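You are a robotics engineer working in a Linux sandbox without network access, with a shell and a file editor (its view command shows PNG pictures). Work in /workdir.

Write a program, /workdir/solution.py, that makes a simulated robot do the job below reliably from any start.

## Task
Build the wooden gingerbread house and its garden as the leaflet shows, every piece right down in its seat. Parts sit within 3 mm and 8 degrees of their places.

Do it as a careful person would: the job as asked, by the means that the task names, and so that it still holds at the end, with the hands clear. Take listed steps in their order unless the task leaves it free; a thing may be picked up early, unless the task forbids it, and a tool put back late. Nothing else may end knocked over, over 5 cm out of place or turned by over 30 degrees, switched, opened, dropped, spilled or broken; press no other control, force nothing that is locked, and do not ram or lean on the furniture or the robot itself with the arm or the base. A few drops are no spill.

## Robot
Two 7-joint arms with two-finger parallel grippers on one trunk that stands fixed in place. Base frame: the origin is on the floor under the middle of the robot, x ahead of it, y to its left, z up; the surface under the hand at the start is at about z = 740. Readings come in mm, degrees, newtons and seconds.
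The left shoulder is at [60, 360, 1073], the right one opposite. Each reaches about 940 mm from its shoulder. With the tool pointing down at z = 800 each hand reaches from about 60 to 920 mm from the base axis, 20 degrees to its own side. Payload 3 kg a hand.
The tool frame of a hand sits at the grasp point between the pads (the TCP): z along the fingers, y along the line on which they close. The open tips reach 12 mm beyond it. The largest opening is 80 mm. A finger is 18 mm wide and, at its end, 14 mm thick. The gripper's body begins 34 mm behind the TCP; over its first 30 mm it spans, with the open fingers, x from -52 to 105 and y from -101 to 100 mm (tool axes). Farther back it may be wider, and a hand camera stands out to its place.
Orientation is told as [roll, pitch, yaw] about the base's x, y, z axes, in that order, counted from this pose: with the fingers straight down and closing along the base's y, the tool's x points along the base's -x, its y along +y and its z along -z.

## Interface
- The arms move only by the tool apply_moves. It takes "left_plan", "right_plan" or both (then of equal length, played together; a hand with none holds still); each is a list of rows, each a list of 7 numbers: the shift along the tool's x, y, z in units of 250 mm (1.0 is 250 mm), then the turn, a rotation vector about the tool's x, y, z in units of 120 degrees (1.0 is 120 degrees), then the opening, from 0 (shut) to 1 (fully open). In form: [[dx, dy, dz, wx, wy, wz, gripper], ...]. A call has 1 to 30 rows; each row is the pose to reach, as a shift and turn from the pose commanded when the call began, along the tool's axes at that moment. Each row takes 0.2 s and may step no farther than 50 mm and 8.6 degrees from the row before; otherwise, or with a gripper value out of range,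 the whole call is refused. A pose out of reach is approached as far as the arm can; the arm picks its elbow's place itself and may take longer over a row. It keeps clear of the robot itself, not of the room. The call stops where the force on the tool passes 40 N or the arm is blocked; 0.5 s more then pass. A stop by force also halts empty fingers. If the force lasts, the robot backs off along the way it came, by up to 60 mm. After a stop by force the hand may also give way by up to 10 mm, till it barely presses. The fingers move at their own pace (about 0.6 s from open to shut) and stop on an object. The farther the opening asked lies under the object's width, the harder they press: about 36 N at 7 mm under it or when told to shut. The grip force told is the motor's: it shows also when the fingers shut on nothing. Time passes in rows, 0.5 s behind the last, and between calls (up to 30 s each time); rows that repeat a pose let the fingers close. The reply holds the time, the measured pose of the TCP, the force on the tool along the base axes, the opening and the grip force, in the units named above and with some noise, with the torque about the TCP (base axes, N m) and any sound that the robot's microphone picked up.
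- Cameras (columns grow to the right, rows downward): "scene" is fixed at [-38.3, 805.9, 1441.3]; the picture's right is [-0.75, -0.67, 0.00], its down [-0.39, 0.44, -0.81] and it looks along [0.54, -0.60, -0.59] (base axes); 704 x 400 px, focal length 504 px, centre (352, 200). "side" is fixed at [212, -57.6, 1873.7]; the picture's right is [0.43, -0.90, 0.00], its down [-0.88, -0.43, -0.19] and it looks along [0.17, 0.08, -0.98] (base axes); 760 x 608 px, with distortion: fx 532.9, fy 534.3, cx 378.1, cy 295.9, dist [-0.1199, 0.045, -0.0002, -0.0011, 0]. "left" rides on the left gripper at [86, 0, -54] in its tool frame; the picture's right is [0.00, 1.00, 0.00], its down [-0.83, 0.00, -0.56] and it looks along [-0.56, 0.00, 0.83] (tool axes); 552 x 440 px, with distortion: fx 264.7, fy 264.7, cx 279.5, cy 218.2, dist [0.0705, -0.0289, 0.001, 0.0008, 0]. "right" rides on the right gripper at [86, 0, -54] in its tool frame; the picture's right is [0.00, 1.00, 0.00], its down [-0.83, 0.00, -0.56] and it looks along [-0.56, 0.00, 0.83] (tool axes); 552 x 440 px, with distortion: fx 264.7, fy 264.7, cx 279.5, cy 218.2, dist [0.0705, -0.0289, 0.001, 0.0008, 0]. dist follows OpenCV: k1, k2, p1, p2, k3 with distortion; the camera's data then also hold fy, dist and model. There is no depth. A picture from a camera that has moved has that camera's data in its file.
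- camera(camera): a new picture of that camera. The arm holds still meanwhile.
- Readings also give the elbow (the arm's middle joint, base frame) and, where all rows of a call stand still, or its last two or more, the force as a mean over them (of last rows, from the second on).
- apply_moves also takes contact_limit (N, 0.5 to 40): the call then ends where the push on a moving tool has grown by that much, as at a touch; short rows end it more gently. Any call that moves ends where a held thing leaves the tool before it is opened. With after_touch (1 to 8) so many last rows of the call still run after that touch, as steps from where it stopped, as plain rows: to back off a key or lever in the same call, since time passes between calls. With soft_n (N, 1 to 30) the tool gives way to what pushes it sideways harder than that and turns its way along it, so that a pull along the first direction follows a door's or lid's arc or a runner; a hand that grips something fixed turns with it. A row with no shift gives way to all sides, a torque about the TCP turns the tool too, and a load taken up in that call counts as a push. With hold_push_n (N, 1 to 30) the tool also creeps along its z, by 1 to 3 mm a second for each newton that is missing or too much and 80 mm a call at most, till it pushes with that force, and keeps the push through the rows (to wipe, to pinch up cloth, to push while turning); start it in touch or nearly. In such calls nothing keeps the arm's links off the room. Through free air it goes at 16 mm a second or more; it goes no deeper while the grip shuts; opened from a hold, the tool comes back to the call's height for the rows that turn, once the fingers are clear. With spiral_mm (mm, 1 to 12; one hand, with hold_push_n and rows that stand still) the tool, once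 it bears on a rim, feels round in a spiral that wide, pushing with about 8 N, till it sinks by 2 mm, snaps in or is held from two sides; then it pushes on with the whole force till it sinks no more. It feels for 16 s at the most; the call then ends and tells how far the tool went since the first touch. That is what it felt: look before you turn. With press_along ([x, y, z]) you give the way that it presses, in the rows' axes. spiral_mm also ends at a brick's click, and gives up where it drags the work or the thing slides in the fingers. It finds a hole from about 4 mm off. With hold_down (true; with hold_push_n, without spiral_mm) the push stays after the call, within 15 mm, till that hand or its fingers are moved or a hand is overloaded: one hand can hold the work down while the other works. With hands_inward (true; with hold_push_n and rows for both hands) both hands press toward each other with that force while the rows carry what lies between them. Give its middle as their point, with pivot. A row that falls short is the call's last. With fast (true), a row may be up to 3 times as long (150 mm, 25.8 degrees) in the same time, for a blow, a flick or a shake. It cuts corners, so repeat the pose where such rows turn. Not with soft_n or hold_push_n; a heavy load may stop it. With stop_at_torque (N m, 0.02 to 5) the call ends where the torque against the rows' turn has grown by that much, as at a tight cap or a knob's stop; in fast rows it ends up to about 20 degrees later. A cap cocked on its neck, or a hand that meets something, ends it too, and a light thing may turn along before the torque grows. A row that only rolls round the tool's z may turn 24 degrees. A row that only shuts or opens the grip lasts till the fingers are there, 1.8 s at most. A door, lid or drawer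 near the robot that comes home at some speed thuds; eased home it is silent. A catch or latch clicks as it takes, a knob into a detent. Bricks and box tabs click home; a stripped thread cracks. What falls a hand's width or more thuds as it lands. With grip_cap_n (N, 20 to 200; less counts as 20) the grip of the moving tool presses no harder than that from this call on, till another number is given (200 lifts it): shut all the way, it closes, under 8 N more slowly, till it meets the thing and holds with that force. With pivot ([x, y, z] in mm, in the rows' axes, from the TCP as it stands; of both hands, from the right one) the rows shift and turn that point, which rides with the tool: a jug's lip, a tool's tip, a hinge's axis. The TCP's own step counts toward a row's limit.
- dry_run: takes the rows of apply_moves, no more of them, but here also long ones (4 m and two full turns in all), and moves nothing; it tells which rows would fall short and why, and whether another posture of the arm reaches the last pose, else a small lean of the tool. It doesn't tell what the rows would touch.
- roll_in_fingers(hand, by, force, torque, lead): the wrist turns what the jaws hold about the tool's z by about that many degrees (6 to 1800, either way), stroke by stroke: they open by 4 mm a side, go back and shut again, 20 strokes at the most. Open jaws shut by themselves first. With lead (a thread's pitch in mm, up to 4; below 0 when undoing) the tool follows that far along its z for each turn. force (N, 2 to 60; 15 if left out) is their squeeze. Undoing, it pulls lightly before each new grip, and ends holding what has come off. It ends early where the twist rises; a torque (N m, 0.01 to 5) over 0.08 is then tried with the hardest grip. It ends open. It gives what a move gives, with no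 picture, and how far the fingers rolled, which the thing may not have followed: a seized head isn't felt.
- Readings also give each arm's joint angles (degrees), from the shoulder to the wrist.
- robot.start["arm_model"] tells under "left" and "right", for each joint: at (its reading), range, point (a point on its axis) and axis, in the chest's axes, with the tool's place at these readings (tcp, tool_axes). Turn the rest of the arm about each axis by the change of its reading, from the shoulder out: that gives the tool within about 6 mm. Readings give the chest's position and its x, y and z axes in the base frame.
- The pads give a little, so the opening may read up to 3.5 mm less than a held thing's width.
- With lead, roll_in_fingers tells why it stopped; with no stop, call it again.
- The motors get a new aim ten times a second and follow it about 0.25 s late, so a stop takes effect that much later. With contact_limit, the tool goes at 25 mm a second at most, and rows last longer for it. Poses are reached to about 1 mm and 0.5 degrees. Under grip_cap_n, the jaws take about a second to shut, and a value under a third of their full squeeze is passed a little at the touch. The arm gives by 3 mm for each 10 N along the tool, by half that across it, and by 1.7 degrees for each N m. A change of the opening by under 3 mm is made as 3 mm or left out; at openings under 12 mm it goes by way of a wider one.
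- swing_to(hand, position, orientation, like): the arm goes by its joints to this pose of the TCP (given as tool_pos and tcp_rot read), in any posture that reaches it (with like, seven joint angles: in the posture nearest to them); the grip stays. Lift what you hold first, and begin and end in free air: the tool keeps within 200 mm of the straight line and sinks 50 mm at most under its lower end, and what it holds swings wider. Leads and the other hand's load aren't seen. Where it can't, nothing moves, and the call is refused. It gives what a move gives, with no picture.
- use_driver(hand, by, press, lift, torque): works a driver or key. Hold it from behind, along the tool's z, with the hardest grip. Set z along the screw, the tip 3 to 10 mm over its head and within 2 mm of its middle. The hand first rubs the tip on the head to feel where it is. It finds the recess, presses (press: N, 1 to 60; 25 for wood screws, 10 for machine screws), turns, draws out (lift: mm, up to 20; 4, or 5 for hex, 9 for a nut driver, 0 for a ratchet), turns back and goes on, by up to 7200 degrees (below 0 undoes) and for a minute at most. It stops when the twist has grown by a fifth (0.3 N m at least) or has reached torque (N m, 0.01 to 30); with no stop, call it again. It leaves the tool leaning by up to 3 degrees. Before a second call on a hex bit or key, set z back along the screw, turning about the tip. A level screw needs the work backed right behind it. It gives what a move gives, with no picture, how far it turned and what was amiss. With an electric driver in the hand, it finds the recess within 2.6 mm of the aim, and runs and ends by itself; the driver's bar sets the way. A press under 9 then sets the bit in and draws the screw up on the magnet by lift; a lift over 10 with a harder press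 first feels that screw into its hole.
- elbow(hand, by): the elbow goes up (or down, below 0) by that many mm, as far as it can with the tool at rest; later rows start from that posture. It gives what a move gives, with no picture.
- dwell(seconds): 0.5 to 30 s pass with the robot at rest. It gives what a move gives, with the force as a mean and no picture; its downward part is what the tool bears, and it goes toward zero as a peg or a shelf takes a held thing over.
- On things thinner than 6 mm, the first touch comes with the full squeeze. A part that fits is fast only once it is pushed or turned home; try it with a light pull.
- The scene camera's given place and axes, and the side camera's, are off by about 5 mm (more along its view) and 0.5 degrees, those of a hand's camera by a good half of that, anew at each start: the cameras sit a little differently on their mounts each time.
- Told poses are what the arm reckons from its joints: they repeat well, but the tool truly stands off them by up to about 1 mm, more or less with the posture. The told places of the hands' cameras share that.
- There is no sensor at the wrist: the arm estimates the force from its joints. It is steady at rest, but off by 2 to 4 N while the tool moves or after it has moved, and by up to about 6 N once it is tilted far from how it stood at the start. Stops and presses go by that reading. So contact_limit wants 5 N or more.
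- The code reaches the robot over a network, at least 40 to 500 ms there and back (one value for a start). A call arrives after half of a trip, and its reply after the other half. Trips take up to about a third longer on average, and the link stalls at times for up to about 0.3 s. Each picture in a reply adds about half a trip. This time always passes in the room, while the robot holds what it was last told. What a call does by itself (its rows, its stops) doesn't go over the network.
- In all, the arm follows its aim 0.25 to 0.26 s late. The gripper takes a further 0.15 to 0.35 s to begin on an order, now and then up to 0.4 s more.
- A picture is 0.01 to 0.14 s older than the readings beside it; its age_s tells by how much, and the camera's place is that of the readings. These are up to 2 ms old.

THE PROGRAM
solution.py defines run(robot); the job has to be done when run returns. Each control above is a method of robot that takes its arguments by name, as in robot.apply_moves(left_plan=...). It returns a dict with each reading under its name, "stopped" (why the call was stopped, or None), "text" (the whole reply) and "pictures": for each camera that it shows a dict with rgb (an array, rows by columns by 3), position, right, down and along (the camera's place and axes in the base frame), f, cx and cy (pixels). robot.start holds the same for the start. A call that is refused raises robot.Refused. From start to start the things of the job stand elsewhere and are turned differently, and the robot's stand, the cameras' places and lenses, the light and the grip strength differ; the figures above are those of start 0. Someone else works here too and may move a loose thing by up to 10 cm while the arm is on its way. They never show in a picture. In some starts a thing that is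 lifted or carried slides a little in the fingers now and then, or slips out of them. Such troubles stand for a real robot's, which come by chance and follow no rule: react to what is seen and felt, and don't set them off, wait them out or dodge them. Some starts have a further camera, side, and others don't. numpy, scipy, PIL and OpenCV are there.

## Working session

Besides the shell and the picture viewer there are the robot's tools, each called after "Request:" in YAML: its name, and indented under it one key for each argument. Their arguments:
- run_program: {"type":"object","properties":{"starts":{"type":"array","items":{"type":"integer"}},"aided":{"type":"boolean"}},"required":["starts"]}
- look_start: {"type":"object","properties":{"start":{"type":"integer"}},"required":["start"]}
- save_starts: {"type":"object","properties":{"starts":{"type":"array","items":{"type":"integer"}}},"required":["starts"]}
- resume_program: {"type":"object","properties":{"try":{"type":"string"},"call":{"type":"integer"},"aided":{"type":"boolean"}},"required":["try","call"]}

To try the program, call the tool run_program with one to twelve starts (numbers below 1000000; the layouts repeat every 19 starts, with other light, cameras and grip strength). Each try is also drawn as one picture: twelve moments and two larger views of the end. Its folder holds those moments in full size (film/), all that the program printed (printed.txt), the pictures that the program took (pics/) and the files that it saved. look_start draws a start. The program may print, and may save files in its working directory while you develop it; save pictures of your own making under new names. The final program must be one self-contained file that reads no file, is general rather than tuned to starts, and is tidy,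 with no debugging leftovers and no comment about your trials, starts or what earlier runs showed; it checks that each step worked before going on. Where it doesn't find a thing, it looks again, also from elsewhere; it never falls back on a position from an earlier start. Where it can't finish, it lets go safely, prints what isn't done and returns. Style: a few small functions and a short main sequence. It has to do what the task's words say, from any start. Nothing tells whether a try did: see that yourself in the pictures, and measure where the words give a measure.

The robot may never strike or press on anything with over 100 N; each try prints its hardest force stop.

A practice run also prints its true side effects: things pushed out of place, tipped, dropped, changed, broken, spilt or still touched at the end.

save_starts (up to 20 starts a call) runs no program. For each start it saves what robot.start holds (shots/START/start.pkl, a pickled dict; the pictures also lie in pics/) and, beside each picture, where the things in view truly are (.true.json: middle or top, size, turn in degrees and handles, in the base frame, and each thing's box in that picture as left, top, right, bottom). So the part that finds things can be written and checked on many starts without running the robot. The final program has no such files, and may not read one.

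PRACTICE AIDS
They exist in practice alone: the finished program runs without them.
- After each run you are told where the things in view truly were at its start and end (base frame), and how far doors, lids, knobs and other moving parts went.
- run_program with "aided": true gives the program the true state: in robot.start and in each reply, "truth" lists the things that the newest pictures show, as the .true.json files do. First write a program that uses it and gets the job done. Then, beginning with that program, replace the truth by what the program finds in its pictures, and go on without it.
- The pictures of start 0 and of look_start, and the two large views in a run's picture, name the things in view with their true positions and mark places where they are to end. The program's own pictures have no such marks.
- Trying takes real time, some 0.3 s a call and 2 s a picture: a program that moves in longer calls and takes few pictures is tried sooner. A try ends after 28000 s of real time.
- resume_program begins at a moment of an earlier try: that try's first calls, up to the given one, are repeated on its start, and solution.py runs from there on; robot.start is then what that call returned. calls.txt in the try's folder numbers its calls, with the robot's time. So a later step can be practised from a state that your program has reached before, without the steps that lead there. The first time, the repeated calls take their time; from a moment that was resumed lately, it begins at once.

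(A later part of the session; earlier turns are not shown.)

```bash
cd /workdir/dev; cat p1_geo.py p2_models.py
```

```text
"""Builds the wooden gingerbread house and its garden in the leaflet's order.

Lengths are in mm and angles in degrees; poses are 4 x 4 matrices in the base frame unless named otherwise.
"""
import collections
import contextlib
import copy
import dataclasses
import functools
import itertools

import cv2
import numpy as np
from scipy.spatial import ConvexHull
from scipy.spatial.transform import Rotation

X, Y, Z = np.eye(3)
RANDOM = np.random.default_rng(0)


class Trouble(Exception):
    """A step did not work out."""


class Slip(Trouble):
    """A held part is no longer in the fingers."""


# ---------------------------------------------------------------- poses and solids

def pose(position=(0, 0, 0), rotation=None):
    result = np.eye(4)
    result[:3, 3] = position
    if rotation is not None:
        result[:3, :3] = rotation
    return result


def shift(x=0.0, y=0.0, z=0.0):
    return pose((x, y, z))


def turn(axis, degrees):
    return pose(rotation=cv2.Rodrigues(np.radians(degrees) * np.asarray(axis, float))[0])


def inverse(frame):
    return pose(-frame[:3, :3].T @ frame[:3, 3], frame[:3, :3].T)


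def apply(frame, points):
    return points @ frame[:3, :3].T + frame[:3, 3]


def twist(frame):
    """The shift and the rotation vector of a pose."""
    return np.r_[frame[:3, 3], Rotation.from_matrix(frame[:3, :3]).as_rotvec(degrees=True)]


def untwist(six):
    return shift(*six[:3]) @ turn(six[3:], 1)


def unit(vectors):
    return vectors / (np.linalg.norm(vectors, axis=-1, keepdims=True) + 1e-12)


def dot(a, b):
    return np.einsum('...i,...i->...', a, b)


def box(xs, ys, zs):
    return np.array(list(itertools.product(*[(-s, s) if np.isscalar(s) else s for s in (xs, ys, zs)])), float)


def slab(outline, half=3.0):
    """A plate with this outline in x and z."""
    return np.array([(x, y, z) for x, z in outline for y in (-half, half)], float)


def circle(x, y, radius, corners=24):
    angles = np.arange(corners) * 2 * np.pi / corners
    return np.c_[x + radius * np.cos(angles), y + radius * np.sin(angles)]


def rectangle(x, y, half_x, half_y):
    return np.array([(-1, -1), (1, -1), (1, 1), (-1, 1)]) * (half_x, half_y) + (x, y)


def lathe(profile):
    return np.array([(*point, z) for radius, z in profile for point in circle(0, 0, radius)])


def dome(radius, foot, top):
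    return lathe([(radius, foot)] + [(radius * np.cos(a), top - radius + radius * np.sin(a))
                                     for a in np.radians([0, 18, 36, 54, 72, 86])])


def peg(half_x, half_y, length, chamfer=1.0):
    return np.r_[box(half_x, half_y, (chamfer - length, 0)), box(half_x - chamfer, half_y - chamfer, (-length, 0))]


class Solids:
    """A union of convex bodies, each given by its corners."""

    def __init__(self, bodies):
        self.hulls = [ConvexHull(corners) for corners in bodies]
        planes = [np.unique(hull.equations.round(5) + 0.0, axis=0) for hull in self.hulls]
        self.planes = np.concatenate(planes)
        self.first = np.cumsum([0] + [len(p) for p in planes[:-1]])
        self.corners = np.concatenate([hull.points[hull.vertices] for hull in self.hulls])
        self.middle = (self.corners.min(0) + self.corners.max(0)) / 2
        self.radius = np.linalg.norm(self.corners - self.middle, axis=1).max()

    def distances(self, points):
        """Each point's distance from each body, below zero inside."""
        return np.maximum.reduceat(points @ self.planes[:, :3].T + self.planes[:, 3], self.first, axis=1)

    def entry(self, eye, points, margin=-0.15):
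        """After what share of the way from the eye to each point these bodies, grown by the margin, are met; else 1."""
        rays = points - eye
        share = np.clip(dot(self.middle - eye, rays) / dot(rays, rays), 0, 1)
        near = np.linalg.norm(eye + rays * share[:, None] - self.middle, axis=1) < self.radius + 3
        rate = rays[near] @ self.planes[:, :3].T + 1e-9
        cross = -(self.planes[:, :3] @ eye + self.planes[:, 3] - margin) / rate
        enter = np.maximum.reduceat(np.where(rate < 0, cross, 0), self.first, axis=1)
        leave = np.minimum.reduceat(np.where(rate > 0, cross, 1), self.first, axis=1)
        result = np.ones(len(points))
        result[near] = np.where(enter < leave, enter, 1).min(1, initial=1)
        return result


class Shape(Solids):
    """Coloured bodies and the marks on them, with points spread over their faces and edges.

    A mark is (frame, outline, sign): an anticlockwise outline in that frame's x-y plane, with
    sign 1 where its inside is the lighter and -1 where it is the darker.
    """

    def __init__(self, bodies, marks=(), step=2.0):
        super().__init__([corners for _, corners in bodies])
        self.step = step
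        faces = [self._face_points(k, colour) for k, (colour, _) in enumerate(bodies)]
        self.points, self.normals, self.colours = map(np.concatenate, zip(*faces))
        edges = [self._edge_points(k) for k in range(len(bodies))] + [self._mark_points(*mark) for mark in marks]
        self.edges, self.tangents, self.left, self.right, self.signs = map(np.concatenate, zip(*edges))
        self.steps, self.colour = np.full(len(self.edges), step), np.bincount(self.colours).argmax()
        self.cloud = np.r_[self.corners, self.edges[self.signs == 0], self.points]
        self.cloud = self.cloud[np.unique(np.round(self.cloud / 3), axis=0, return_index=True)[1]]

    def resting(self, down):
        """The pose in which the shape rests on the plane z = 0 with about this side down."""
        centre = np.average([hull.points.mean(0) for hull in self.hulls], 0, [hull.volume for hull in self.hulls])
        planes = ConvexHull(self.corners).equations
        depths = -(planes[:, :3] @ centre + planes[:, 3])
        face = np.argmax(planes[:, :3] @ down / depths)
        rotation = Rotation.align_vectors([-Z], [planes[face, :3]])[0].as_matrix()
        return pose(depths[face] * Z - rotation @ centre, rotation)

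    def _others(self, k, points):
        return np.delete(self.distances(points), k, axis=1).min(1, initial=9)

    def _face_points(self, k, colour):
        hull = self.hulls[k]
        triangles = hull.points[hull.simplices]
        areas = np.linalg.norm(np.cross(triangles[:, 1] - triangles[:, 0], triangles[:, 2] - triangles[:, 0]), axis=1)
        faces = RANDOM.choice(len(areas), int(hull.area / (2 * self.step) ** 2) + 1, p=areas / areas.sum())
        points = np.einsum('nk,nki->ni', RANDOM.dirichlet([1, 1, 1], len(faces)), triangles[faces])
        normals = hull.equations[faces, :3]
        keep = self._others(k, points + 0.1 * normals) > 0
        return points[keep], normals[keep], np.full(keep.sum(), colour)

    def _along(self, a, b):
        count = max(1, round(np.linalg.norm(b - a) / self.step))
        return [(a + (b - a) * (i + 0.5) / count, unit(b - a)) for i in range(count)]

    def _edge_points(self, k):
        hull, rows = self.hulls[k], []
        for face, (corners, neighbours) in enumerate(zip(hull.simplices, hull.neighbors)):
            for opposite, other in enumerate(neighbours):
                left, right = hull.equations[[face, other], :3]
                if other > face and left @ right < 0.9999:
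                    rows += [(*sample, left, right) for sample in self._along(*hull.points[np.delete(corners, opposite)])]
        points, tangents, left, right = map(np.array, zip(*rows))
        keep = self._others(k, points) > -0.05
        for face, other in ((left, right), (right, left)):
            beyond = points + 0.3 * unit(other - face * dot(face, other)[:, None])
            keep &= (self._others(k, beyond - 0.1 * face) > 0) | (self._others(k, beyond + 0.1 * face) < 0)
        return points[keep], tangents[keep], left[keep], right[keep], np.zeros(keep.sum())

    def _mark_points(self, frame, outline, sign):
        corners = apply(frame, np.c_[outline, np.zeros(len(outline))])
        rows = [sample for a, b in zip(corners, np.roll(corners, -1, 0)) for sample in self._along(a, b)]
        points, tangents = map(np.array, zip(*rows))
        normals = np.tile(frame[:3, 2], (len(points), 1))
        return points, tangents, normals, normals, np.full(len(points), float(sign))


class Assembly(Shape):
    """Shapes that move as one, each given with its pose in the whole."""

    def __init__(self, members):
        Solids.__init__(self, [apply(frame, hull.points) for shape, frame in members for hull in shape.hulls])
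        self.colour = members[0][0].colour
        for names, carry in ((('points', 'edges', 'cloud'), apply),
                             (('normals', 'tangents', 'left', 'right'), lambda frame, rows: rows @ frame[:3, :3].T),
                             (('colours', 'signs', 'steps'), lambda frame, rows: rows)):
            for name in names:
                setattr(self, name, np.concatenate([carry(frame, getattr(shape, name)) for shape, frame in members]))


# ---------------------------------------------------------------- the kit

TABLE_Z = 740.0
DECK = 18.0                     # thickness of the base board, the tray and the rack
SLOPE = 35.0                    # of the roof
WHITE, WOOD, BROWN, ICED, RED, PINK, GREEN, BLACK = range(8)
CHROMAS = np.array([(0.2, -0.21, 0.1), (0.36, -0.46, 0.1), (0.6, -0.62, 0.16), (0.44, -0.32, 0.17),
                    (1.1, -0.27, 0.32), (0.7, 0.0, 0.3), (-0.55, -0.55, 0.32)])    # log r/g, log b/g against the table; spread
HALF_TURNS = [turn(Z, a) for a in (0, 180)]
QUARTER_TURNS = [turn(Z, a) for a in (0, 90, 180, 270)]
FACES = [turn(Z, a) @ shift(y=-3) @ turn(X, 90) for a in (0, 180)]


def mirrored(corners):
    return [corners, corners * (-1, 1, 1)]


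def post_shape():
    column = np.r_[box((3.4, 10), (3.4, 10), (0, 68.5)), box((4.9, 10), (4.9, 10), (0, 70))]
    return Shape([(WHITE, box(5, 5, (0, 70))), (WHITE, peg(6, 6, 12))]
                 + [(WHITE, apply(quarter, column)) for quarter in QUARTER_TURNS])


def wall_shape():
    plate = slab([(-37.5, 0), (37.5, 0), (39.5, 2), (39.5, 86), (-39.5, 86), (-39.5, 2)])
    dots = [circle(x, z, 2.4, 8) for x in np.arange(-4, 5) * 7.0 for z in (7.5, 77)]
    return Shape([(BROWN, plate)], [(face, mark, 1) for face in FACES for mark in dots + [rectangle(0, 45, 19.8, 17.4)]])


def gable_shape():
    bodies = [slab([(-47.5, 0), (47.5, 0), (49.5, 2), (49.5, 72), (-49.5, 72), (-49.5, 2)]), box(7.4, 3, (72, 119.3))]
    bodies += mirrored(slab([(7.4, 72), (86.6, 72), (7.4, 127.5)]))
    bodies += mirrored(slab([(77.6, 72), (90, 72), (90, 81.2), (83.1, 86), (77.6, 78.3)]))
    dots = [circle(side * (14.1 + 7.05 * k), 117.5 - 4.93 * k, 2.4, 8) for k in range(9) for side in (-1, 1)]
    dots += [circle(0, 84.5, 12.2), circle(-30, 30, 4, 12), circle(30, 30, 4, 12)]
    return Shape([(BROWN, body) for body in bodies], [(face, mark, 1) for face in FACES for mark in dots])


def beam_shape():
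    keel = np.r_[box(7, 41.5, (-3, 0)), box(7, 39.5, (-6, 0))]
    return Shape([(WHITE, box(7, 60, (0, 20))), (WHITE, keel)], [(shift(z=20), rectangle(0, 0, 3.85, 3.85), -1)])


def roof_shape():
    keel = np.r_[box(30, 41.5, (-3, 0)), box(30, 39.5, (-6, 0))]
    rings = [(shift(z=6), circle(x, y, radius, 16), sign) for x in np.arange(-31.5, 32, 21) for y in range(-50, 51, 20)
             for radius, sign in ((9.5, 1), (8.1, -1))]
    return Shape([(ICED, box(42, 60, (0, 6))), (ICED, keel), (RED, dome(9, 6, 26))], rings, 2.5)


def chimney_shape():
    cap = np.array([(*point, z) for x, y in rectangle(0, 0, 10, 10) for radius, z in ((1.2, 28), (2, 29.2), (2, 33.8), (1.2, 35))
                    for point in circle(x, y, radius, 8)])
    return Shape([(RED, box(10, 10, (0, 28))), (WHITE, cap), (WHITE, peg(3.5, 3.5, 11))], step=1.5)


def lollipop_shape():
    disc = apply(shift(z=63) @ turn(X, 90), lathe([(17, -5), (17, 5)]))
    return Shape([(PINK, disc), (WHITE, box(3.5, 3.5, (0, 47))), (WHITE, peg(3.5, 3.5, 12))], step=1.5)


def gumdrop_shape():
    body = lathe([(8.9, 0), (8.9, 11.8), (8.1, 14.6), (6.9, 17), (4.7, 18.9), (2.2, 20.2)])
    return Shape([(GREEN, body), (WOOD, lathe([(2.9, -12), (3.85, -11), (3.85, 0)]))], step=1.5)


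def fence_shape():
    pickets = [slab([(x - 5.5, 16), (x + 5.5, 16), (x + 5.5, 28), (x, 34), (x - 5.5, 28)]) for x in (-22.5, -7.5, 7.5, 22.5)]
    return Shape([(RED, body) for body in [box(28, 3, (0, 16)), peg(20, 3, 12)] + pickets], step=1.5)


def deck_shape(colour, outline, holes):
    plate = np.array([(*point, z) for point in outline for z in (-DECK, 0)])
    return Shape([(colour, plate)], [(pose(), hole, -1) for hole in holes], 3.0)


HOLES = {'post': rectangle(0, 0, 6.35, 6.35), 'lollipop': rectangle(0, 0, 3.85, 3.85),
         'chimney': rectangle(0, 0, 3.85, 3.85), 'gumdrop': circle(0, 0, 4.35, 12), 'fence': rectangle(0, 0, 20.35, 3.35),
         'wall': rectangle(0, 0, 39.85, 3.35), 'gable': rectangle(0, 0, 49.85, 3.35)}
ROOF_SEAT = shift(7.4, 0, 127.5) @ turn(Y, SLOPE) @ shift(x=43.2)
SEATS = {      # on the base board, in the leaflet's order; the garden lies toward -y
    'post': [shift(x, y) for y in (80, -10) for x in (-55, 55)],
    'wall': [shift(x, 35) @ turn(Z, 90) for x in (-55, 55)],
    'gable': [shift(0, y) for y in (80, -10)],
    'beam': [shift(0, 35, 119.3)],
    'roof': [shift(0, 35) @ half @ ROOF_SEAT for half in HALF_TURNS],
    'chimney': [shift(0, 35, 139.3)],
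    'lollipop': [shift(x, -45) for x in (-106, 106)],
    'gumdrop': [shift(x, y) for y in (-47, -83) for x in (-27, 27)],
    'fence': [shift(x, -87) for x in (-88, 88)]}
TRAY_SEATS = {'post': [shift(x, 35) for x in (-90, -30, 30, 90)], 'lollipop': [shift(x, 105) for x in (-50, 50)],
              'fence': [shift(x, -35) for x in (-75, 75)], 'chimney': [shift(0, -35)],
              'gumdrop': [shift(x, -105) for x in (-90, -30, 30, 90)]}
RACK_SEATS = {'wall': [shift(0, y, -13) for y in (-75, -25)], 'gable': [shift(0, y, -13) for y in (25, 75)]}


def holes(seats, kinds):
    return [HOLES[kind] + seat[:2, 3] for kind in kinds for seat in seats[kind]]


def board_shape():
    outline = np.concatenate([circle(x, y, 12) for x, y in rectangle(0, 0, 118, 93)])
    return deck_shape(WHITE, outline, holes(SEATS, ('post', 'lollipop', 'gumdrop', 'fence')))


def leaflet_shape():
    return Shape([(WHITE, apply(turn(X, 60), box(210, (0, 297), (-1, 0)))), (WHITE, box(210, (4, 190), (0, 2)))], step=6.0)


SHAPES = {'post': post_shape(), 'wall': wall_shape(), 'gable': gable_shape(), 'beam': beam_shape(), 'roof': roof_shape(),
          'chimney': chimney_shape(), 'lollipop': lollipop_shape(), 'gumdrop': gumdrop_shape(), 'fence': fence_shape(),
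          'board': board_shape(), 'leaflet': leaflet_shape(),
          'tray': deck_shape(WOOD, rectangle(0, 0, 120, 135), holes(TRAY_SEATS, TRAY_SEATS)),
          'rack': deck_shape(WOOD, rectangle(0, 0, 62.5, 100), holes(RACK_SEATS, RACK_SEATS))}
STOCK = {'board': [], 'tray': [(kind, seat) for kind in ('post', 'lollipop', 'fence') for seat in TRAY_SEATS[kind]],
         'rack': [(kind, seat) for kind in RACK_SEATS for seat in RACK_SEATS[kind]]}      # what each deck holds at first
FIXTURES = ('tray', 'rack', 'board', 'leaflet')
SYMMETRIES = {**dict.fromkeys(SEATS, HALF_TURNS), 'post': QUARTER_TURNS, 'chimney': QUARTER_TURNS,
              'gumdrop': [turn(Z, a) for a in range(0, 360, 10)]}
DOWN_SIDES = {**dict.fromkeys(('wall', 'gable', 'lollipop', 'fence'), [Y]),
              **dict.fromkeys(('post', 'beam', 'chimney'), [-Z, X, Z]),
              'gumdrop': [-Z, X], 'roof': [-Z, Z + 0.5 * X, Z + 0.35 * Y]}
RESTS = {**{kind: np.array([SHAPES[kind].resting(side) for side in sides]) for kind, sides in DOWN_SIDES.items()},
         **dict.fromkeys(STOCK, shift(z=DECK)[None]), 'leaflet': pose()[None]}


# ---------------------------------------------------------------- the hand

OPEN = 80.0
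DOWN = turn(Y, 180)             # the tool frame with the fingers straight down
MOUNT = shift(86, 0, -54) @ turn(Y, -34.2) @ turn(Z, 90)        # the hand's camera in the tool frame, as told
FINGER = Shape([(BLACK, box(9.3, (0, 14), (-7, 12))),
                (BLACK, np.r_[box(9.5, (8, 14), (-7, 0)), box(11, (12, 26), (-36, -22))])])
PALM = Shape([(BLACK, body) for body in (
    np.r_[box(22, 101, (-40, -34)), box(32, 104, (-112, -70))], box((-53, -28), 17, (-84, -43)), box(35, 92, (-152, -100)),
    slab([(73, -60), (92, -46), (110, -70), (90, -86)], 15), slab([(28, -86), (80, -68), (84, -78), (30, -99)], 7),
    lathe([(46, -100), (46, -295)]))], step=4.0)
WRIST = Solids([lathe([(30, -58), (58, -30), (65, 0), (58, 30), (30, 58)])[::3]])
PALM_FACE = Solids([box(22, 101, (-40, -34))])
PADS = Shape([(BLACK, apply(half, box(8.8, (39.8, 49), (-4.8, 9.9)))) for half in HALF_TURNS], step=1.0)       # when open


def finger_frames(width):
    return [half @ shift(y=width / 2) for half in HALF_TURNS]


def hand_bodies(width):
    return [(PALM, pose())] + [(FINGER, frame) for frame in finger_frames(width)]
```

```bash
cd /workdir/dev; cat p3_vision.py p4_arm.py
```

```text
# ---------------------------------------------------------------- pictures

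def chroma(rgb):
    logs = np.log(rgb.astype(np.float32) + 12)
    return logs[..., ::2] - logs[..., 1:2]


class View:
    """A picture of a hand's camera, with the pose and the opening of that hand."""

    def __init__(self, picture, hand):
        self.hand, self.width = hand, hand.width
        self.image = cv2.GaussianBlur(picture['rgb'].astype(np.float32), (0, 0), 0.7)
        self.size = np.array(self.image.shape[1::-1])
        self.focal = np.array([picture['f'], picture['fy']], np.float32)
        self.centre = np.array([picture['cx'], picture['cy']], np.float32) - 0.5
        self.distortion = np.array(picture['dist'], np.float32)
        axes = Rotation.from_matrix(np.c_[picture['right'], picture['down'], picture['along']]).as_matrix()
        self.tool = hand.offset @ pose(picture['position'], axes) @ inverse(MOUNT)

    @property
    def camera(self):
        return self.tool @ self.hand.mount

    def colours(self):
        """For each pixel and colour, 100 for a match down to -100 for none."""
        tints = chroma(self.image) - self.hand.tint.astype(np.float32)
        offs = [np.linalg.norm(tints - row[:2], axis=2) / row[2] for row in CHROMAS.astype(np.float32)]
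        return np.dstack([(200 / (1 + off ** 4) - 100).astype(np.int8) for off in [*offs, self.image.max(2) / 80]])

    def grain(self):
        """For each pixel, a complex number with twice the angle of its gradient, and a size of 1 at a clear edge."""
        slopes = cv2.Sobel(self.image, -1, 1, 0, scale=1 / 8) + 1j * cv2.Sobel(self.image, -1, 0, 1, scale=1 / 8)
        grain = (slopes ** 2).sum(2) / ((np.abs(slopes) ** 2).sum(2) + 40)
        return cv2.GaussianBlur(grain.real, (0, 0), 1) + 1j * cv2.GaussianBlur(grain.imag, (0, 0), 1)

    def project(self, points):
        """Pixels of points in the camera's frame."""
        depth = np.maximum(points[..., 2], 1e-3)
        x, y = np.clip(points[..., 0] / depth, -1.6, 1.6), np.clip(points[..., 1] / depth, -1.6, 1.6)
        k1, k2, p1, p2, k3 = self.distortion
        r2 = x * x + y * y
        radial = 1 + r2 * (k1 + r2 * (k2 + r2 * k3))
        bent = np.stack([x * radial + 2 * p1 * x * y + p2 * (r2 + 2 * x * x),
                         y * radial + 2 * p2 * x * y + p1 * (r2 + 2 * y * y)], -1)
        return (bent * self.focal + self.centre).astype(np.float32)

    def rays(self, pixels):
        """The directions in the base frame that the pixels look along, each 1 mm deep."""
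        flat = cv2.undistortPoints(((pixels - self.centre) / self.focal)[:, None], np.eye(3), self.distortion)[:, 0]
        return np.c_[flat, np.ones(len(flat))] @ self.camera[:3, :3].T

    def meet(self, pixels, height):
        """The points at this height that the pixels show."""
        rays, eye = self.rays(pixels), self.camera[:3, 3]
        return eye + rays * ((height - eye[2]) / np.minimum(rays[:, 2], -1e-3))[:, None]

    def framed(self, pixels, border=4):
        return ((pixels > border) & (pixels < self.size - 1 - border)).all(-1)

    def entries(self, points, others, fingers=True):
        """For each of the other things and the hand's parts, how far along the way to each point it is met."""
        hand = [(FINGER, self.tool @ frame) for frame in finger_frames(self.width)] + [(PALM_FACE, self.tool)]
        shares = [np.ones(len(points))]
        for solids, frame, margin in [(*o, -0.15) for o in others] + [(*o, 0.7) for o in hand * fingers]:
            shares.append(solids.entry((inverse(frame) @ self.camera)[:3, 3], apply(inverse(frame), points), margin))
        return np.array(shares)

    def shows(self, points, others=(), fingers=True):
        """Tells which points lie in the picture, clear of the hand and of other things."""
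        seen = self.framed(self.project(apply(inverse(self.camera), points)))
        seen[seen] = self.entries(points[seen], others, fingers).min(0) >= 1
        return seen


class Evidence:
    """A view together with what the known things hide in it and what they account for."""

    def __init__(self, view, others=(), fingers=True):
        self.view = view
        grid = np.stack(np.meshgrid(*[np.arange(1.5, size + 2, 4) for size in view.size]), -1)
        shares = view.entries(view.camera[:3, 3] + 2000 * view.rays(grid.reshape(-1, 2)), others, fingers)
        self.depth = 2000 * shares.min(0).reshape(grid.shape[:2])
        nearest = shares.argmin(0).reshape(grid.shape[:2])
        self.colour = np.array([-1] + [shape.colour for shape, _ in others] + [-1] * 3)[nearest]
        self.printed = np.isin(nearest, [k for k, (shape, _) in enumerate(others, 1) if shape is SHAPES['leaflet']])
        known = np.kron(self.printed, np.ones((4, 4), np.uint8))[:view.size[1], :view.size[0]].copy()
        for shape, frame in others:
            at, seen, _ = self.sample(apply(inverse(view.camera) @ frame, shape.edges[facing_edges(shape, frame, view)]))
            known[at[0][seen], at[1][seen]] = 1
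        self.known_edges = cv2.dilate(known, np.ones((5, 5)))
        fresh = view.grain * (1 - np.float32(0.85) * self.known_edges)
        real, imaginary = (cv2.GaussianBlur(half, (0, 0), 4)[2::4, 2::4] for half in (fresh.real, fresh.imag))
        self.haze = (real + 1j * imaginary) / (np.hypot(real, imaginary) + 0.15)

    def sample(self, points):
        """The rows and columns of points in the camera's frame, whether they show, and whether a thing hides them."""
        pixels = self.view.project(points)
        column, row = np.moveaxis(np.clip(pixels + 0.5, 0, self.view.size - 1).astype(int), -1, 0)
        depth = self.depth[row // 4, column // 4]
        framed, clear = self.view.framed(pixels), points[..., 2] < depth + 6
        return (row, column), framed & clear, framed & ~clear & (depth > 110)

    def colour_match(self, at, colours):
        match = self.view.colours[(*at, colours)] / np.float32(100)
        coarse = at[0] // 4, at[1] // 4
        return np.where((self.colour[coarse] == colours) | self.printed[coarse], np.minimum(match, 0.3), match)

    def grain(self, at, rough):
        if rough:
            return self.haze[at[0] // 4, at[1] // 4]
        return self.view.grain[at] * (1 - np.float32(0.7) * self.known_edges[at])

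    def edge_spots(self, colour, count):
        """Pixels at random on unexplained edges of this colour, and for each another one along the edge."""
        tinted = cv2.dilate(np.uint8(self.view.colours[..., colour] > 0), np.ones((3, 3))) > 0
        rows, columns = np.nonzero(tinted & (np.abs(self.view.grain) > 0.35) & (self.known_edges == 0))
        spots = np.c_[columns, rows][self.depth[rows // 4, columns // 4] > 110]
        spots = np.r_[spots, [self.view.size // 2]]
        _, cells, crowds = np.unique(spots // 48 @ (1, 99), return_inverse=True, return_counts=True)
        spots = RANDOM.choice(spots, count, p=crowds[cells] ** -0.5 / (crowds ** 0.5).sum())
        along = 1j * np.sqrt(self.view.grain[spots[:, 1], spots[:, 0]]) * RANDOM.choice([-3, 3], count)
        return spots, spots + np.c_[along.real, along.imag]


# ---------------------------------------------------------------- fitting shapes to edges

def facing_edges(shape, frame, view):
    """Numbers of the shape's edge points that are turned toward the camera or lie on the outline."""
    rays = unit(shape.edges - (inverse(frame) @ view.camera)[:3, 3])
    left, right = dot(shape.left, rays), dot(shape.right, rays)
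    sharp = (dot(shape.left, shape.right) < 0.85) | (shape.signs != 0)
    facing = np.minimum(left, right) < np.where(shape.signs != 0, -0.25, 0)
    return np.flatnonzero(np.where(sharp, facing & (np.abs(dot(shape.tangents, rays)) < 0.97), left * right < 0))


def visible_edges(shape, frame, view, others=()):
    index = facing_edges(shape, frame, view)
    return index[view.shows(apply(frame, shape.edges[index]), [(shape, frame), *others], shape is not PADS)]


def match_edges(shape, frame, view, index, reach):
    """Looks across each edge point for the picture's edge, up to reach pixels away.

    Gives the points and their cross directions in the shape's frame, the mm to a pixel,
    the offsets found in pixels and a weight for each.
    """
    to_camera = inverse(view.camera) @ frame
    points, sums = shape.edges[index], shape.left[index] + shape.right[index]
    rays = unit(points - inverse(to_camera)[:3, 3])
    smooth = (dot(shape.left, shape.right)[index] >= 0.85) & (shape.signs[index] == 0)
    across = unit(np.where(smooth[:, None], sums - rays * dot(sums, rays)[:, None], np.cross(rays, shape.tangents[index])))
    seen = apply(to_camera, points)
    pixels = view.project(seen)
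    stride = view.project(seen + 0.2 * across @ to_camera[:3, :3].T) - pixels
    scale = 0.2 / (np.linalg.norm(stride, axis=1) + 1e-9)
    offsets = np.arange(-reach - 1, reach + 1.1, 0.5, dtype=np.float32)
    maps = pixels[:, None] + unit(stride)[:, None] * offsets[:, None]
    profile = cv2.remap(view.image, maps.astype(np.float32), None, cv2.INTER_CUBIC, borderMode=cv2.BORDER_REPLICATE)
    change = profile[:, 2:] - profile[:, :-2]
    slope = np.linalg.norm(change, axis=2)
    before, peak, after = slope[:, :-2], slope[:, 1:-1], slope[:, 2:]
    allowed = (peak >= before) & (peak > after) & (shape.signs[index, None] * change[:, 1:-1].sum(2) <= 0)
    strength = peak ** 2 / (peak ** 2 + 8.0 ** 2) * allowed
    best = np.argmax(strength * peak ** 0.25 * np.exp(-(offsets[2:-2] / reach) ** 2), axis=1)
    at = np.arange(len(best)), best
    fraction = (after[at] - before[at]) / (2 * (2 * peak[at] - before[at] - after[at]) + 1e-6)
    return points, across, scale, offsets[2:-2][best] + 0.5 * np.clip(fraction, -1, 1), strength[at]


def edge_equations(shape, frame, view, index, reach):
    """Weighted linear equations for the twist, in the shape's frame, that lays its edges on the picture's."""
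    points, across, scale, offsets, strength = match_edges(shape, frame, view, index, reach)
    noise = 0.3 + 0.25 * reach
    weight = np.sqrt(strength / (1 + (offsets / (0.35 * reach)) ** 2) ** 2 * np.minimum(1, shape.steps[index] / scale / 3)) / noise
    rows = np.c_[across, np.radians(np.cross(points, across))] / scale[:, None]
    return rows * weight[:, None], offsets * weight, strength * (np.abs(offsets) < 1.2)


def adjoint(frame):
    """Turns a twist told in this frame into the same twist told in the outer one."""
    rotation = frame[:3, :3]
    return np.block([[rotation, np.radians(np.cross(frame[:3, 3], rotation.T).T)], [np.zeros((3, 3)), rotation]])


def fit(shape, guess, views, spread, axes=None, others=(), reaches=(6, 6, 4, 3, 2, 1.5, 1.5, 1.5), start=None):
    """Fits a shape's pose to the edges in the views.

    The pose may differ from the guess by about spread: three shifts and three turns, told in the frame
    axes. Gives the pose and the share of the shape's edges that were found.
    """
    axes = pose(apply(guess, shape.middle)) if axes is None else axes
    six = np.zeros(6) if start is None else twist(inverse(axes) @ start @ inverse(guess) @ axes)
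    for turn_number, reach in enumerate(reaches):
        frame = axes @ untwist(six) @ inverse(axes) @ guess
        if turn_number % 3 == 0:
            indices = [visible_edges(shape, frame, view, others) for view in views]
        parts = [edge_equations(shape, frame, view, index, reach) for view, index in zip(views, indices) if len(index) > 3]
        if not parts:
            return guess, 0.0
        rows, values, found = map(np.concatenate, zip(*parts))
        rows = rows @ adjoint(inverse(frame) @ axes @ shift(*six[:3]))
        prior = 1 / np.square(spread)
        six = six + np.linalg.solve(rows.T @ rows + np.diag(prior), rows.T @ values - prior * six)
    return axes @ untwist(six) @ inverse(axes) @ guess, found.sum() / (len(found) + 8)


# ---------------------------------------------------------------- searching for shapes

def jittered(frames, pivot, spread, count):
    """Copies of the poses, each shifted and turned at random about that point of it."""
    frames = np.repeat(frames, count, axis=0)
    six = RANDOM.normal(size=(len(frames), 6)) * spread * (np.arange(len(frames)) % count > 0)[:, None]
    pivots = frames[:, :3, :3] @ pivot + frames[:, :3, 3]
    frames[:, :3, :3] = Rotation.from_rotvec(six[:, 3:], degrees=True).as_matrix() @ frames[:, :3, :3]
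    frames[:, :3, 3] = pivots + six[:, :3] - frames[:, :3, :3] @ pivot
    return frames


def likeness(shape, frames, evidence, detail=90, rough=False):
    """How well the shape's colours and edges match the evidence, at each of many poses: 2.5 at best."""
    if len(frames) * detail > 60000:
        return np.concatenate([likeness(shape, half, evidence, detail, rough) for half in np.array_split(frames, 2)])
    faces = np.linspace(0, len(shape.points) - 1, detail).astype(int)
    edges = np.linspace(0, len(shape.edges) - 1, 2 * detail).astype(int)
    sharp = (dot(shape.left, shape.right)[edges] < 0.85) | (shape.signs[edges] != 0)
    sums = np.zeros((4, len(frames)))
    for shown in evidence:
        view = shown.view
        local = (inverse(view.camera) @ frames).astype(np.float32)
        near = view.framed(view.project(local[:, :3, :3] @ shape.middle + local[:, :3, 3]), -shape.radius / 2)
        rotations, origins = local[near, :3, :3].transpose(0, 2, 1), local[near, None, :3, 3]

        def turned(vectors):
            return vectors.astype(np.float32) @ rotations

        points = turned(shape.points[faces]) + origins
        at, seen, hidden = shown.sample(points)
        weight = np.maximum(-dot(points, turned(shape.normals[faces])) / np.abs(points[..., 2] + 1e-3), 0)
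        sums[:2, near] += dot(weight, seen * shown.colour_match(at, shape.colours[faces])), dot(weight, seen + 0.6 * hidden)
        points, tangents = turned(shape.edges[edges]) + origins, turned(shape.tangents[edges])
        at, seen, hidden = shown.sample(points)
        left, right = dot(points, turned(shape.left[edges])) < 0, dot(points, turned(shape.right[edges])) < 0
        weight = np.where(left != right, 1, 0.5 * (sharp & left))
        along = tangents[..., :2] * points[..., 2:] - points[..., :2] * tangents[..., 2:]
        doubled = (along[..., 0] - 1j * along[..., 1]) ** 2
        match = -(shown.grain(at, rough) * doubled).real / (np.abs(doubled) + 1e-6)
        sums[2:, near] += dot(weight, seen * match), dot(weight, seen + 0.6 * hidden)
    return sums[0] / (sums[1] + detail / 16) + 1.5 * sums[2] / (sums[3] + detail / 9)


def climb(shape, frames, evidence, spread, keep=40, rounds=6):
    """Improves the likeliest of many poses by ever smaller random steps; gives them best first."""
    frames = frames[np.argsort(-likeness(shape, frames, evidence, 14, spread[0] > 3))[:40 * keep]]
    frames = frames[np.argsort(-likeness(shape, frames, evidence, 45, spread[0] > 3))]
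    cells = np.c_[(frames[:, :3, :3] @ shape.middle + frames[:, :3, 3]) / (4 * spread[0]), 3 * frames[:, 2, 2]]
    frames = frames[np.sort(np.unique(np.c_[cells.round(), np.arange(len(frames)) % 2], axis=0, return_index=True)[1])[:keep]]
    for scale in np.geomspace(1, 0.1, rounds):
        brood = jittered(frames, shape.middle, scale * np.asarray(spread), 16)
        scores = likeness(shape, brood, evidence, 60, scale * spread[0] > 2).reshape(-1, 16)
        order = np.argsort(-scores.max(1))[:max(8, int(keep * (0.2 + scale)))]
        frames = brood[16 * order + scores.argmax(1)[order]]
    return frames


def placed(rotations, points, where):
    """Poses with these rotations that bring the points to where they are seen."""
    frames = np.tile(pose(), (len(rotations), 1, 1))
    frames[:, :3, :3], frames[:, :3, 3] = rotations, where - dot(rotations, points[:, None])
    return frames


def resting_guesses(shape, rest, shown, count):
    """Poses at random in which the shape, resting as told, lays one of its level edges on an edge of its colour."""
    picks = RANDOM.choice(np.flatnonzero(np.abs(shape.tangents @ rest[2, :3]) < 0.2), count)
    points, tangents = apply(rest, shape.edges[picks]), shape.tangents[picks] @ rest[:3, :3].T
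    here, ahead = (shown.view.meet(pixels, points[:, 2]) for pixels in shown.edge_spots(shape.colour, count))
    yaws = np.arctan2(*(ahead - here).T[1::-1]) - np.arctan2(tangents[:, 1], tangents[:, 0])
    return placed(Rotation.from_rotvec(yaws[:, None] * Z).as_matrix(), points, here) @ rest


def tumbled_guesses(shape, shown, count):
    """Poses at random in which the shape, turned anyhow, lays one of its edges on an edge of its colour."""
    picks = RANDOM.choice(np.flatnonzero(shape.signs == 0), count)
    spots, ahead = shown.edge_spots(shape.colour, count)
    normals = unit(np.cross(shown.view.rays(spots), shown.view.rays(ahead)))
    rotations = Rotation.from_quat(RANDOM.normal(size=(count, 4)))
    tangents = rotations.apply(shape.tangents[picks])
    aligned = Rotation.from_rotvec(unit(np.cross(normals, tangents)) * np.arcsin(dot(normals, tangents))[:, None])
    rotations = (aligned * rotations).as_matrix()
    levels = TABLE_Z + np.where(RANDOM.random(count) < 0.2, RANDOM.uniform(0, 140, count), RANDOM.choice([0, DECK], count))
    heights = levels + dot(rotations[:, 2], shape.edges[picks]) - (rotations[:, 2] @ shape.corners.T).min(1)
    return placed(rotations, shape.edges[picks], shown.view.meet(spots, heights))


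def calibrate(hand, views, shape, guess):
    """Refines where the hand's camera sits, from the pads and from a deck seen from many sides; gives the deck's pose."""
    spread = np.r_[[5, 5, 5, 0.5, 0.5, 0.5], [9, 9, 1, 0.03, 0.03, 3], [0.3, 0.3, 0.3, 0.03, 0.03, 0.03] * len(views)]
    errors, mount = np.zeros(len(spread)), hand.mount
    for reach in (8, 6, 4, 3, 2, 1.5, 1.5, 1.5):
        matrix, vector, sixes = np.diag(spread ** -2.0), -errors / spread ** 2, errors.reshape(-1, 6)
        for k, view in enumerate(map(copy.copy, views), 2):
            view.tool = view.tool @ untwist(sixes[k])
            for target, frame in ((shape, guess @ untwist(sixes[1])), (PADS, view.tool)):
                index = visible_edges(target, frame, view)
                if len(index) > 10:
                    rows, values, _ = edge_equations(target, frame, view, index, reach)
                    full = np.zeros((len(rows), len(sixes), 6))
                    full[:, 0] = -rows @ adjoint(inverse(frame) @ view.tool)
                    if target is shape:
                        full[:, 1], full[:, k] = rows, full[:, 0]
                    full, weight = full.reshape(len(rows), -1), 1 if target is shape else 2 / len(views)
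                    matrix, vector = matrix + weight * full.T @ full, vector + weight * full.T @ values
        errors = errors + np.linalg.solve(matrix, vector)
        hand.mount = untwist(errors[:6]) @ mount
    return guess @ untwist(errors[6:12])


def find_pads(hand, views):
    """Finds roughly where the hand's camera sits, from the pads of the open fingers; also the table's tint."""
    tints = np.concatenate([chroma(view.image[:280:4, ::4]).reshape(-1, 2) for view in views])
    blueness = tints[:, 1] - tints[:, 0]
    hand.tint = np.median(tints[blueness > np.percentile(blueness, 92) - 0.12], axis=0)
    view = copy.copy(views[0])
    view.image = np.mean([other.image for other in views], axis=0)
    guesses = jittered(view.tool[None], np.zeros(3), [5, 5, 5, 0, 0, 0], 3000)
    frames = climb(PADS, guesses, [Evidence(view, fingers=False)], [1.5, 1.5, 1.5, 0, 0, 0], 20)
    hand.mount = inverse(frames[0]) @ view.camera


def table_bounds(views):
    """The least and the greatest x and y at which the views show the table's top."""
    points = []
    for view in views:
        plain = np.linalg.norm(chroma(view.image[::4, ::4]) - view.hand.tint, axis=2) < 0.07
        pixels = 4 * np.argwhere(cv2.erode(plain.astype(np.uint8), np.ones((3, 3))))[:, ::-1]
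        points += [view.meet(pixels, TABLE_Z)[:, :2]] if len(pixels) else []
    return np.percentile(np.concatenate(points), [0.2, 99.8], axis=0)


# ---------------------------------------------------------------- the arms

class Chain:
    """The joints of an arm, for telling beforehand what it can reach."""

    def __init__(self, model, chest):
        self.at, self.limits = np.array(model['at']), np.array(model['range'])
        self.points, self.axes = apply(chest, np.array(model['point'])), unit(np.array(model['axis']) @ chest[:3, :3].T)
        self.tool = chest @ pose(model['tcp'], Rotation.from_matrix(np.transpose(model['tool_axes'])).as_matrix())
        self.limits[3, 0] = 30          # beyond this the elbow turns over

    def forward(self, joints):
        """The tool's poses at many sets of joint angles, and their Jacobians."""
        frames, lines = np.tile(pose(), (len(joints), 1, 1)), []
        for point, axis, angles in zip(self.points, self.axes, (joints - self.at).T):
            lines.append((frames[:, :3, :3] @ point + frames[:, :3, 3], frames[:, :3, :3] @ axis))
            step = np.tile(pose(), (len(joints), 1, 1))
            step[:, :3, :3] = Rotation.from_rotvec(angles[:, None] * axis, degrees=True).as_matrix()
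            step[:, :3, 3] = point - step[:, :3, :3] @ point
            frames = frames @ step
        frames = frames @ self.tool
        return frames, np.stack([np.c_[np.radians(np.cross(axis, frames[:, :3, 3] - point)), 4 * axis]
                                 for point, axis in lines], axis=2)

    def wrist(self, tool, joints):
        """Where the wrist is with the tool at this pose."""
        last = turn(self.axes[6] @ self.tool[:3, :3], self.at[6] - joints[6])
        return pose(apply(tool @ last @ inverse(self.tool), self.points[5]))

    def solve(self, targets):
        """Joint angles for many poses, and how many degrees each set keeps from the limits (below 0: out of reach)."""
        joints, margins = self._descend(targets, 0)
        tight = np.flatnonzero(margins < 10)
        if len(tight):
            others, room = self._descend(targets[tight], 55)
            better = room > margins[tight] + 3
            joints[tight[better]], margins[tight[better]] = others[better], room[better]
        return joints, margins

    def _descend(self, targets, swing):
        """Solves with the elbow up and swung out by about that angle."""
        bearing = np.degrees(np.arctan2(*(targets[:, :2, 3] - self.points[0, :2]).T[::-1]))
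        yaw = np.degrees(np.arctan2(-targets[:, 0, 1], targets[:, 1, 1]))
        easy = np.tile([0.7 * swing, 25 + 0.3 * swing, -swing, 100, 0.4 * swing, 55, 0], (len(targets), 1))
        easy[:, 0] += self.axes[0, 2] * bearing
        easy[:, 6] = (-self.axes[0, 2] * (yaw - bearing) + 225) % 360 - 225
        joints = easy.copy()
        for pull in np.r_[np.full(18, 0.2), np.zeros(8)]:
            frames, jacobians = self.forward(joints)
            turns = Rotation.from_matrix(targets[:, :3, :3] @ frames[:, :3, :3].transpose(0, 2, 1)).as_rotvec(degrees=True)
            errors = np.c_[targets[:, :3, 3] - frames[:, :3, 3], 4 * turns]
            roomy = np.clip(joints, self.limits[:, 0] + 25, self.limits[:, 1] - 25)
            drift = pull * ((easy - joints) * [0, 0, 0.6, 0, 0.2, 0, 0] + 3 * (roomy - joints))
            rest = errors - dot(jacobians, drift[:, None])
            gains = np.linalg.solve(jacobians @ jacobians.transpose(0, 2, 1) + 0.2 * np.eye(6), rest[..., None])
            joints = np.clip(joints + np.clip(drift + (gains * jacobians).sum(1), -12, 12), *self.limits.T)
        margins = np.minimum(joints - self.limits[:, 0], self.limits[:, 1] - joints).min(1)
        return joints, np.where(np.linalg.norm(errors, axis=1) < 1, margins, -1)


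def interpolated(poses, step):
    """Poses along these, at most step mm and 7.5 degrees apart, without the first."""
    result = []
    for start, end in zip(poses, poses[1:]):
        six = twist(inverse(start) @ end)
        count = int(max(np.linalg.norm(six[:3]) / step, np.linalg.norm(six[3:]) / 7.5)) + 1
        result += [start @ untwist(six * (k + 1) / count) for k in range(count)]
    return result


class Hand:
    """One arm with its gripper and its camera."""

    def __init__(self, robot, side):
        self.robot, self.side, self.sign = robot, side, 1 if side == 'left' else -1
        chest = pose(robot.start['chest position'], np.transpose(robot.start['chest axes']))
        self.chain = Chain(robot.start['arm_model'][side], chest)
        self.mount, self.tint, self.offset, self.bias = MOUNT, np.zeros(2), pose(), pose()
        self.opening, self.load, self.grip = OPEN, None, None
        self.read(robot.start)

    def read(self, reply):
        rotation = Rotation.from_euler('xyz', reply[self.side + '_tcp_rot'], degrees=True).as_matrix()
        self.reading = pose(reply[self.side + '_tool_pos'], rotation) @ DOWN
        self.width, self.joints = reply[self.side + '_width'], np.array(reply[self.side + '_joint angles'])
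        if self.load and (self.width < 2 or 'left the tool' in (reply['stopped'] or '')):
            raise Slip(f'the {self.load.kind} slipped out of the fingers')
        return not reply['stopped'] and 'out of reach' not in reply['text']

    @property
    def frame(self):
        return self.offset @ self.reading @ self.bias

    @property
    def bodies(self):
        return [(shape, self.frame @ frame) for shape, frame in hand_bodies(self.width)]

    def look(self):
        view = View(self.robot.camera(camera=self.side)['pictures'][self.side], self)
        self.bias = inverse(self.offset @ self.reading) @ view.tool
        return view

    def plan(self, poses):
        rows = [np.zeros(6)]
        for target in poses:
            row = twist(inverse(self.frame) @ target)
            row[3:] = min(row[3:], row[3:] - 360 * unit(row[3:]), key=lambda turns: np.linalg.norm(turns - rows[-1][3:]))
            rows.append(row)
        return {self.side + '_plan': [[*map(float, row / (250, 250, 250, 120, 120, 120)), self.opening / OPEN] for row in rows[1:]]}

    def reaches(self, poses):
        return 'fall short' not in self.robot.dry_run(**self.plan(poses))['text']

    def move(self, *poses, step=40, rest=0, **options):
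        """Goes through the poses and stays for some rows; tells whether nothing stopped it."""
        poses = interpolated([self.frame, *poses], step) + [poses[-1]] * rest
        return all(self.read(self.robot.apply_moves(**self.plan(poses[k:k + 22]), **options))
                   for k in range(0, len(poses), 22))

    def settle(self, target, point=np.zeros(3)):
        """Corrects the pose till that point of the tool frame is where it should be."""
        for _ in range(4):
            error = inverse(self.frame) @ target
            if np.linalg.norm((apply(error, point) - point) @ self.frame[:2, :3].T) < 0.3 and np.abs(twist(error)).max() < 0.9:
                return
            self.move(target, step=10)

    def relax(self):
        """Brings the arm back to its easy posture, with the hand where it is."""
        easy = self.chain.solve(self.frame[None])[0][0]
        if np.abs(self.joints - easy).max() > 25:
            angles = Rotation.from_matrix((self.reading @ DOWN)[:3, :3]).as_euler('xyz', degrees=True)
            with contextlib.suppress(self.robot.Refused):
                self.read(self.robot.swing_to(hand=self.side, position=self.reading[:3, 3].tolist(),
                                              orientation=angles.tolist(), like=easy.tolist()))

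    def set_opening(self, opening):
        self.opening = min(opening, OPEN)
        self.move(self.frame, rest=1)

    def slide(self, vector, step, limit):
        """Shifts the hand, till the force on it grows by the limit; tells whether it went all the way."""
        return self.move(shift(*vector) @ self.frame, step=step, contact_limit=limit)
```

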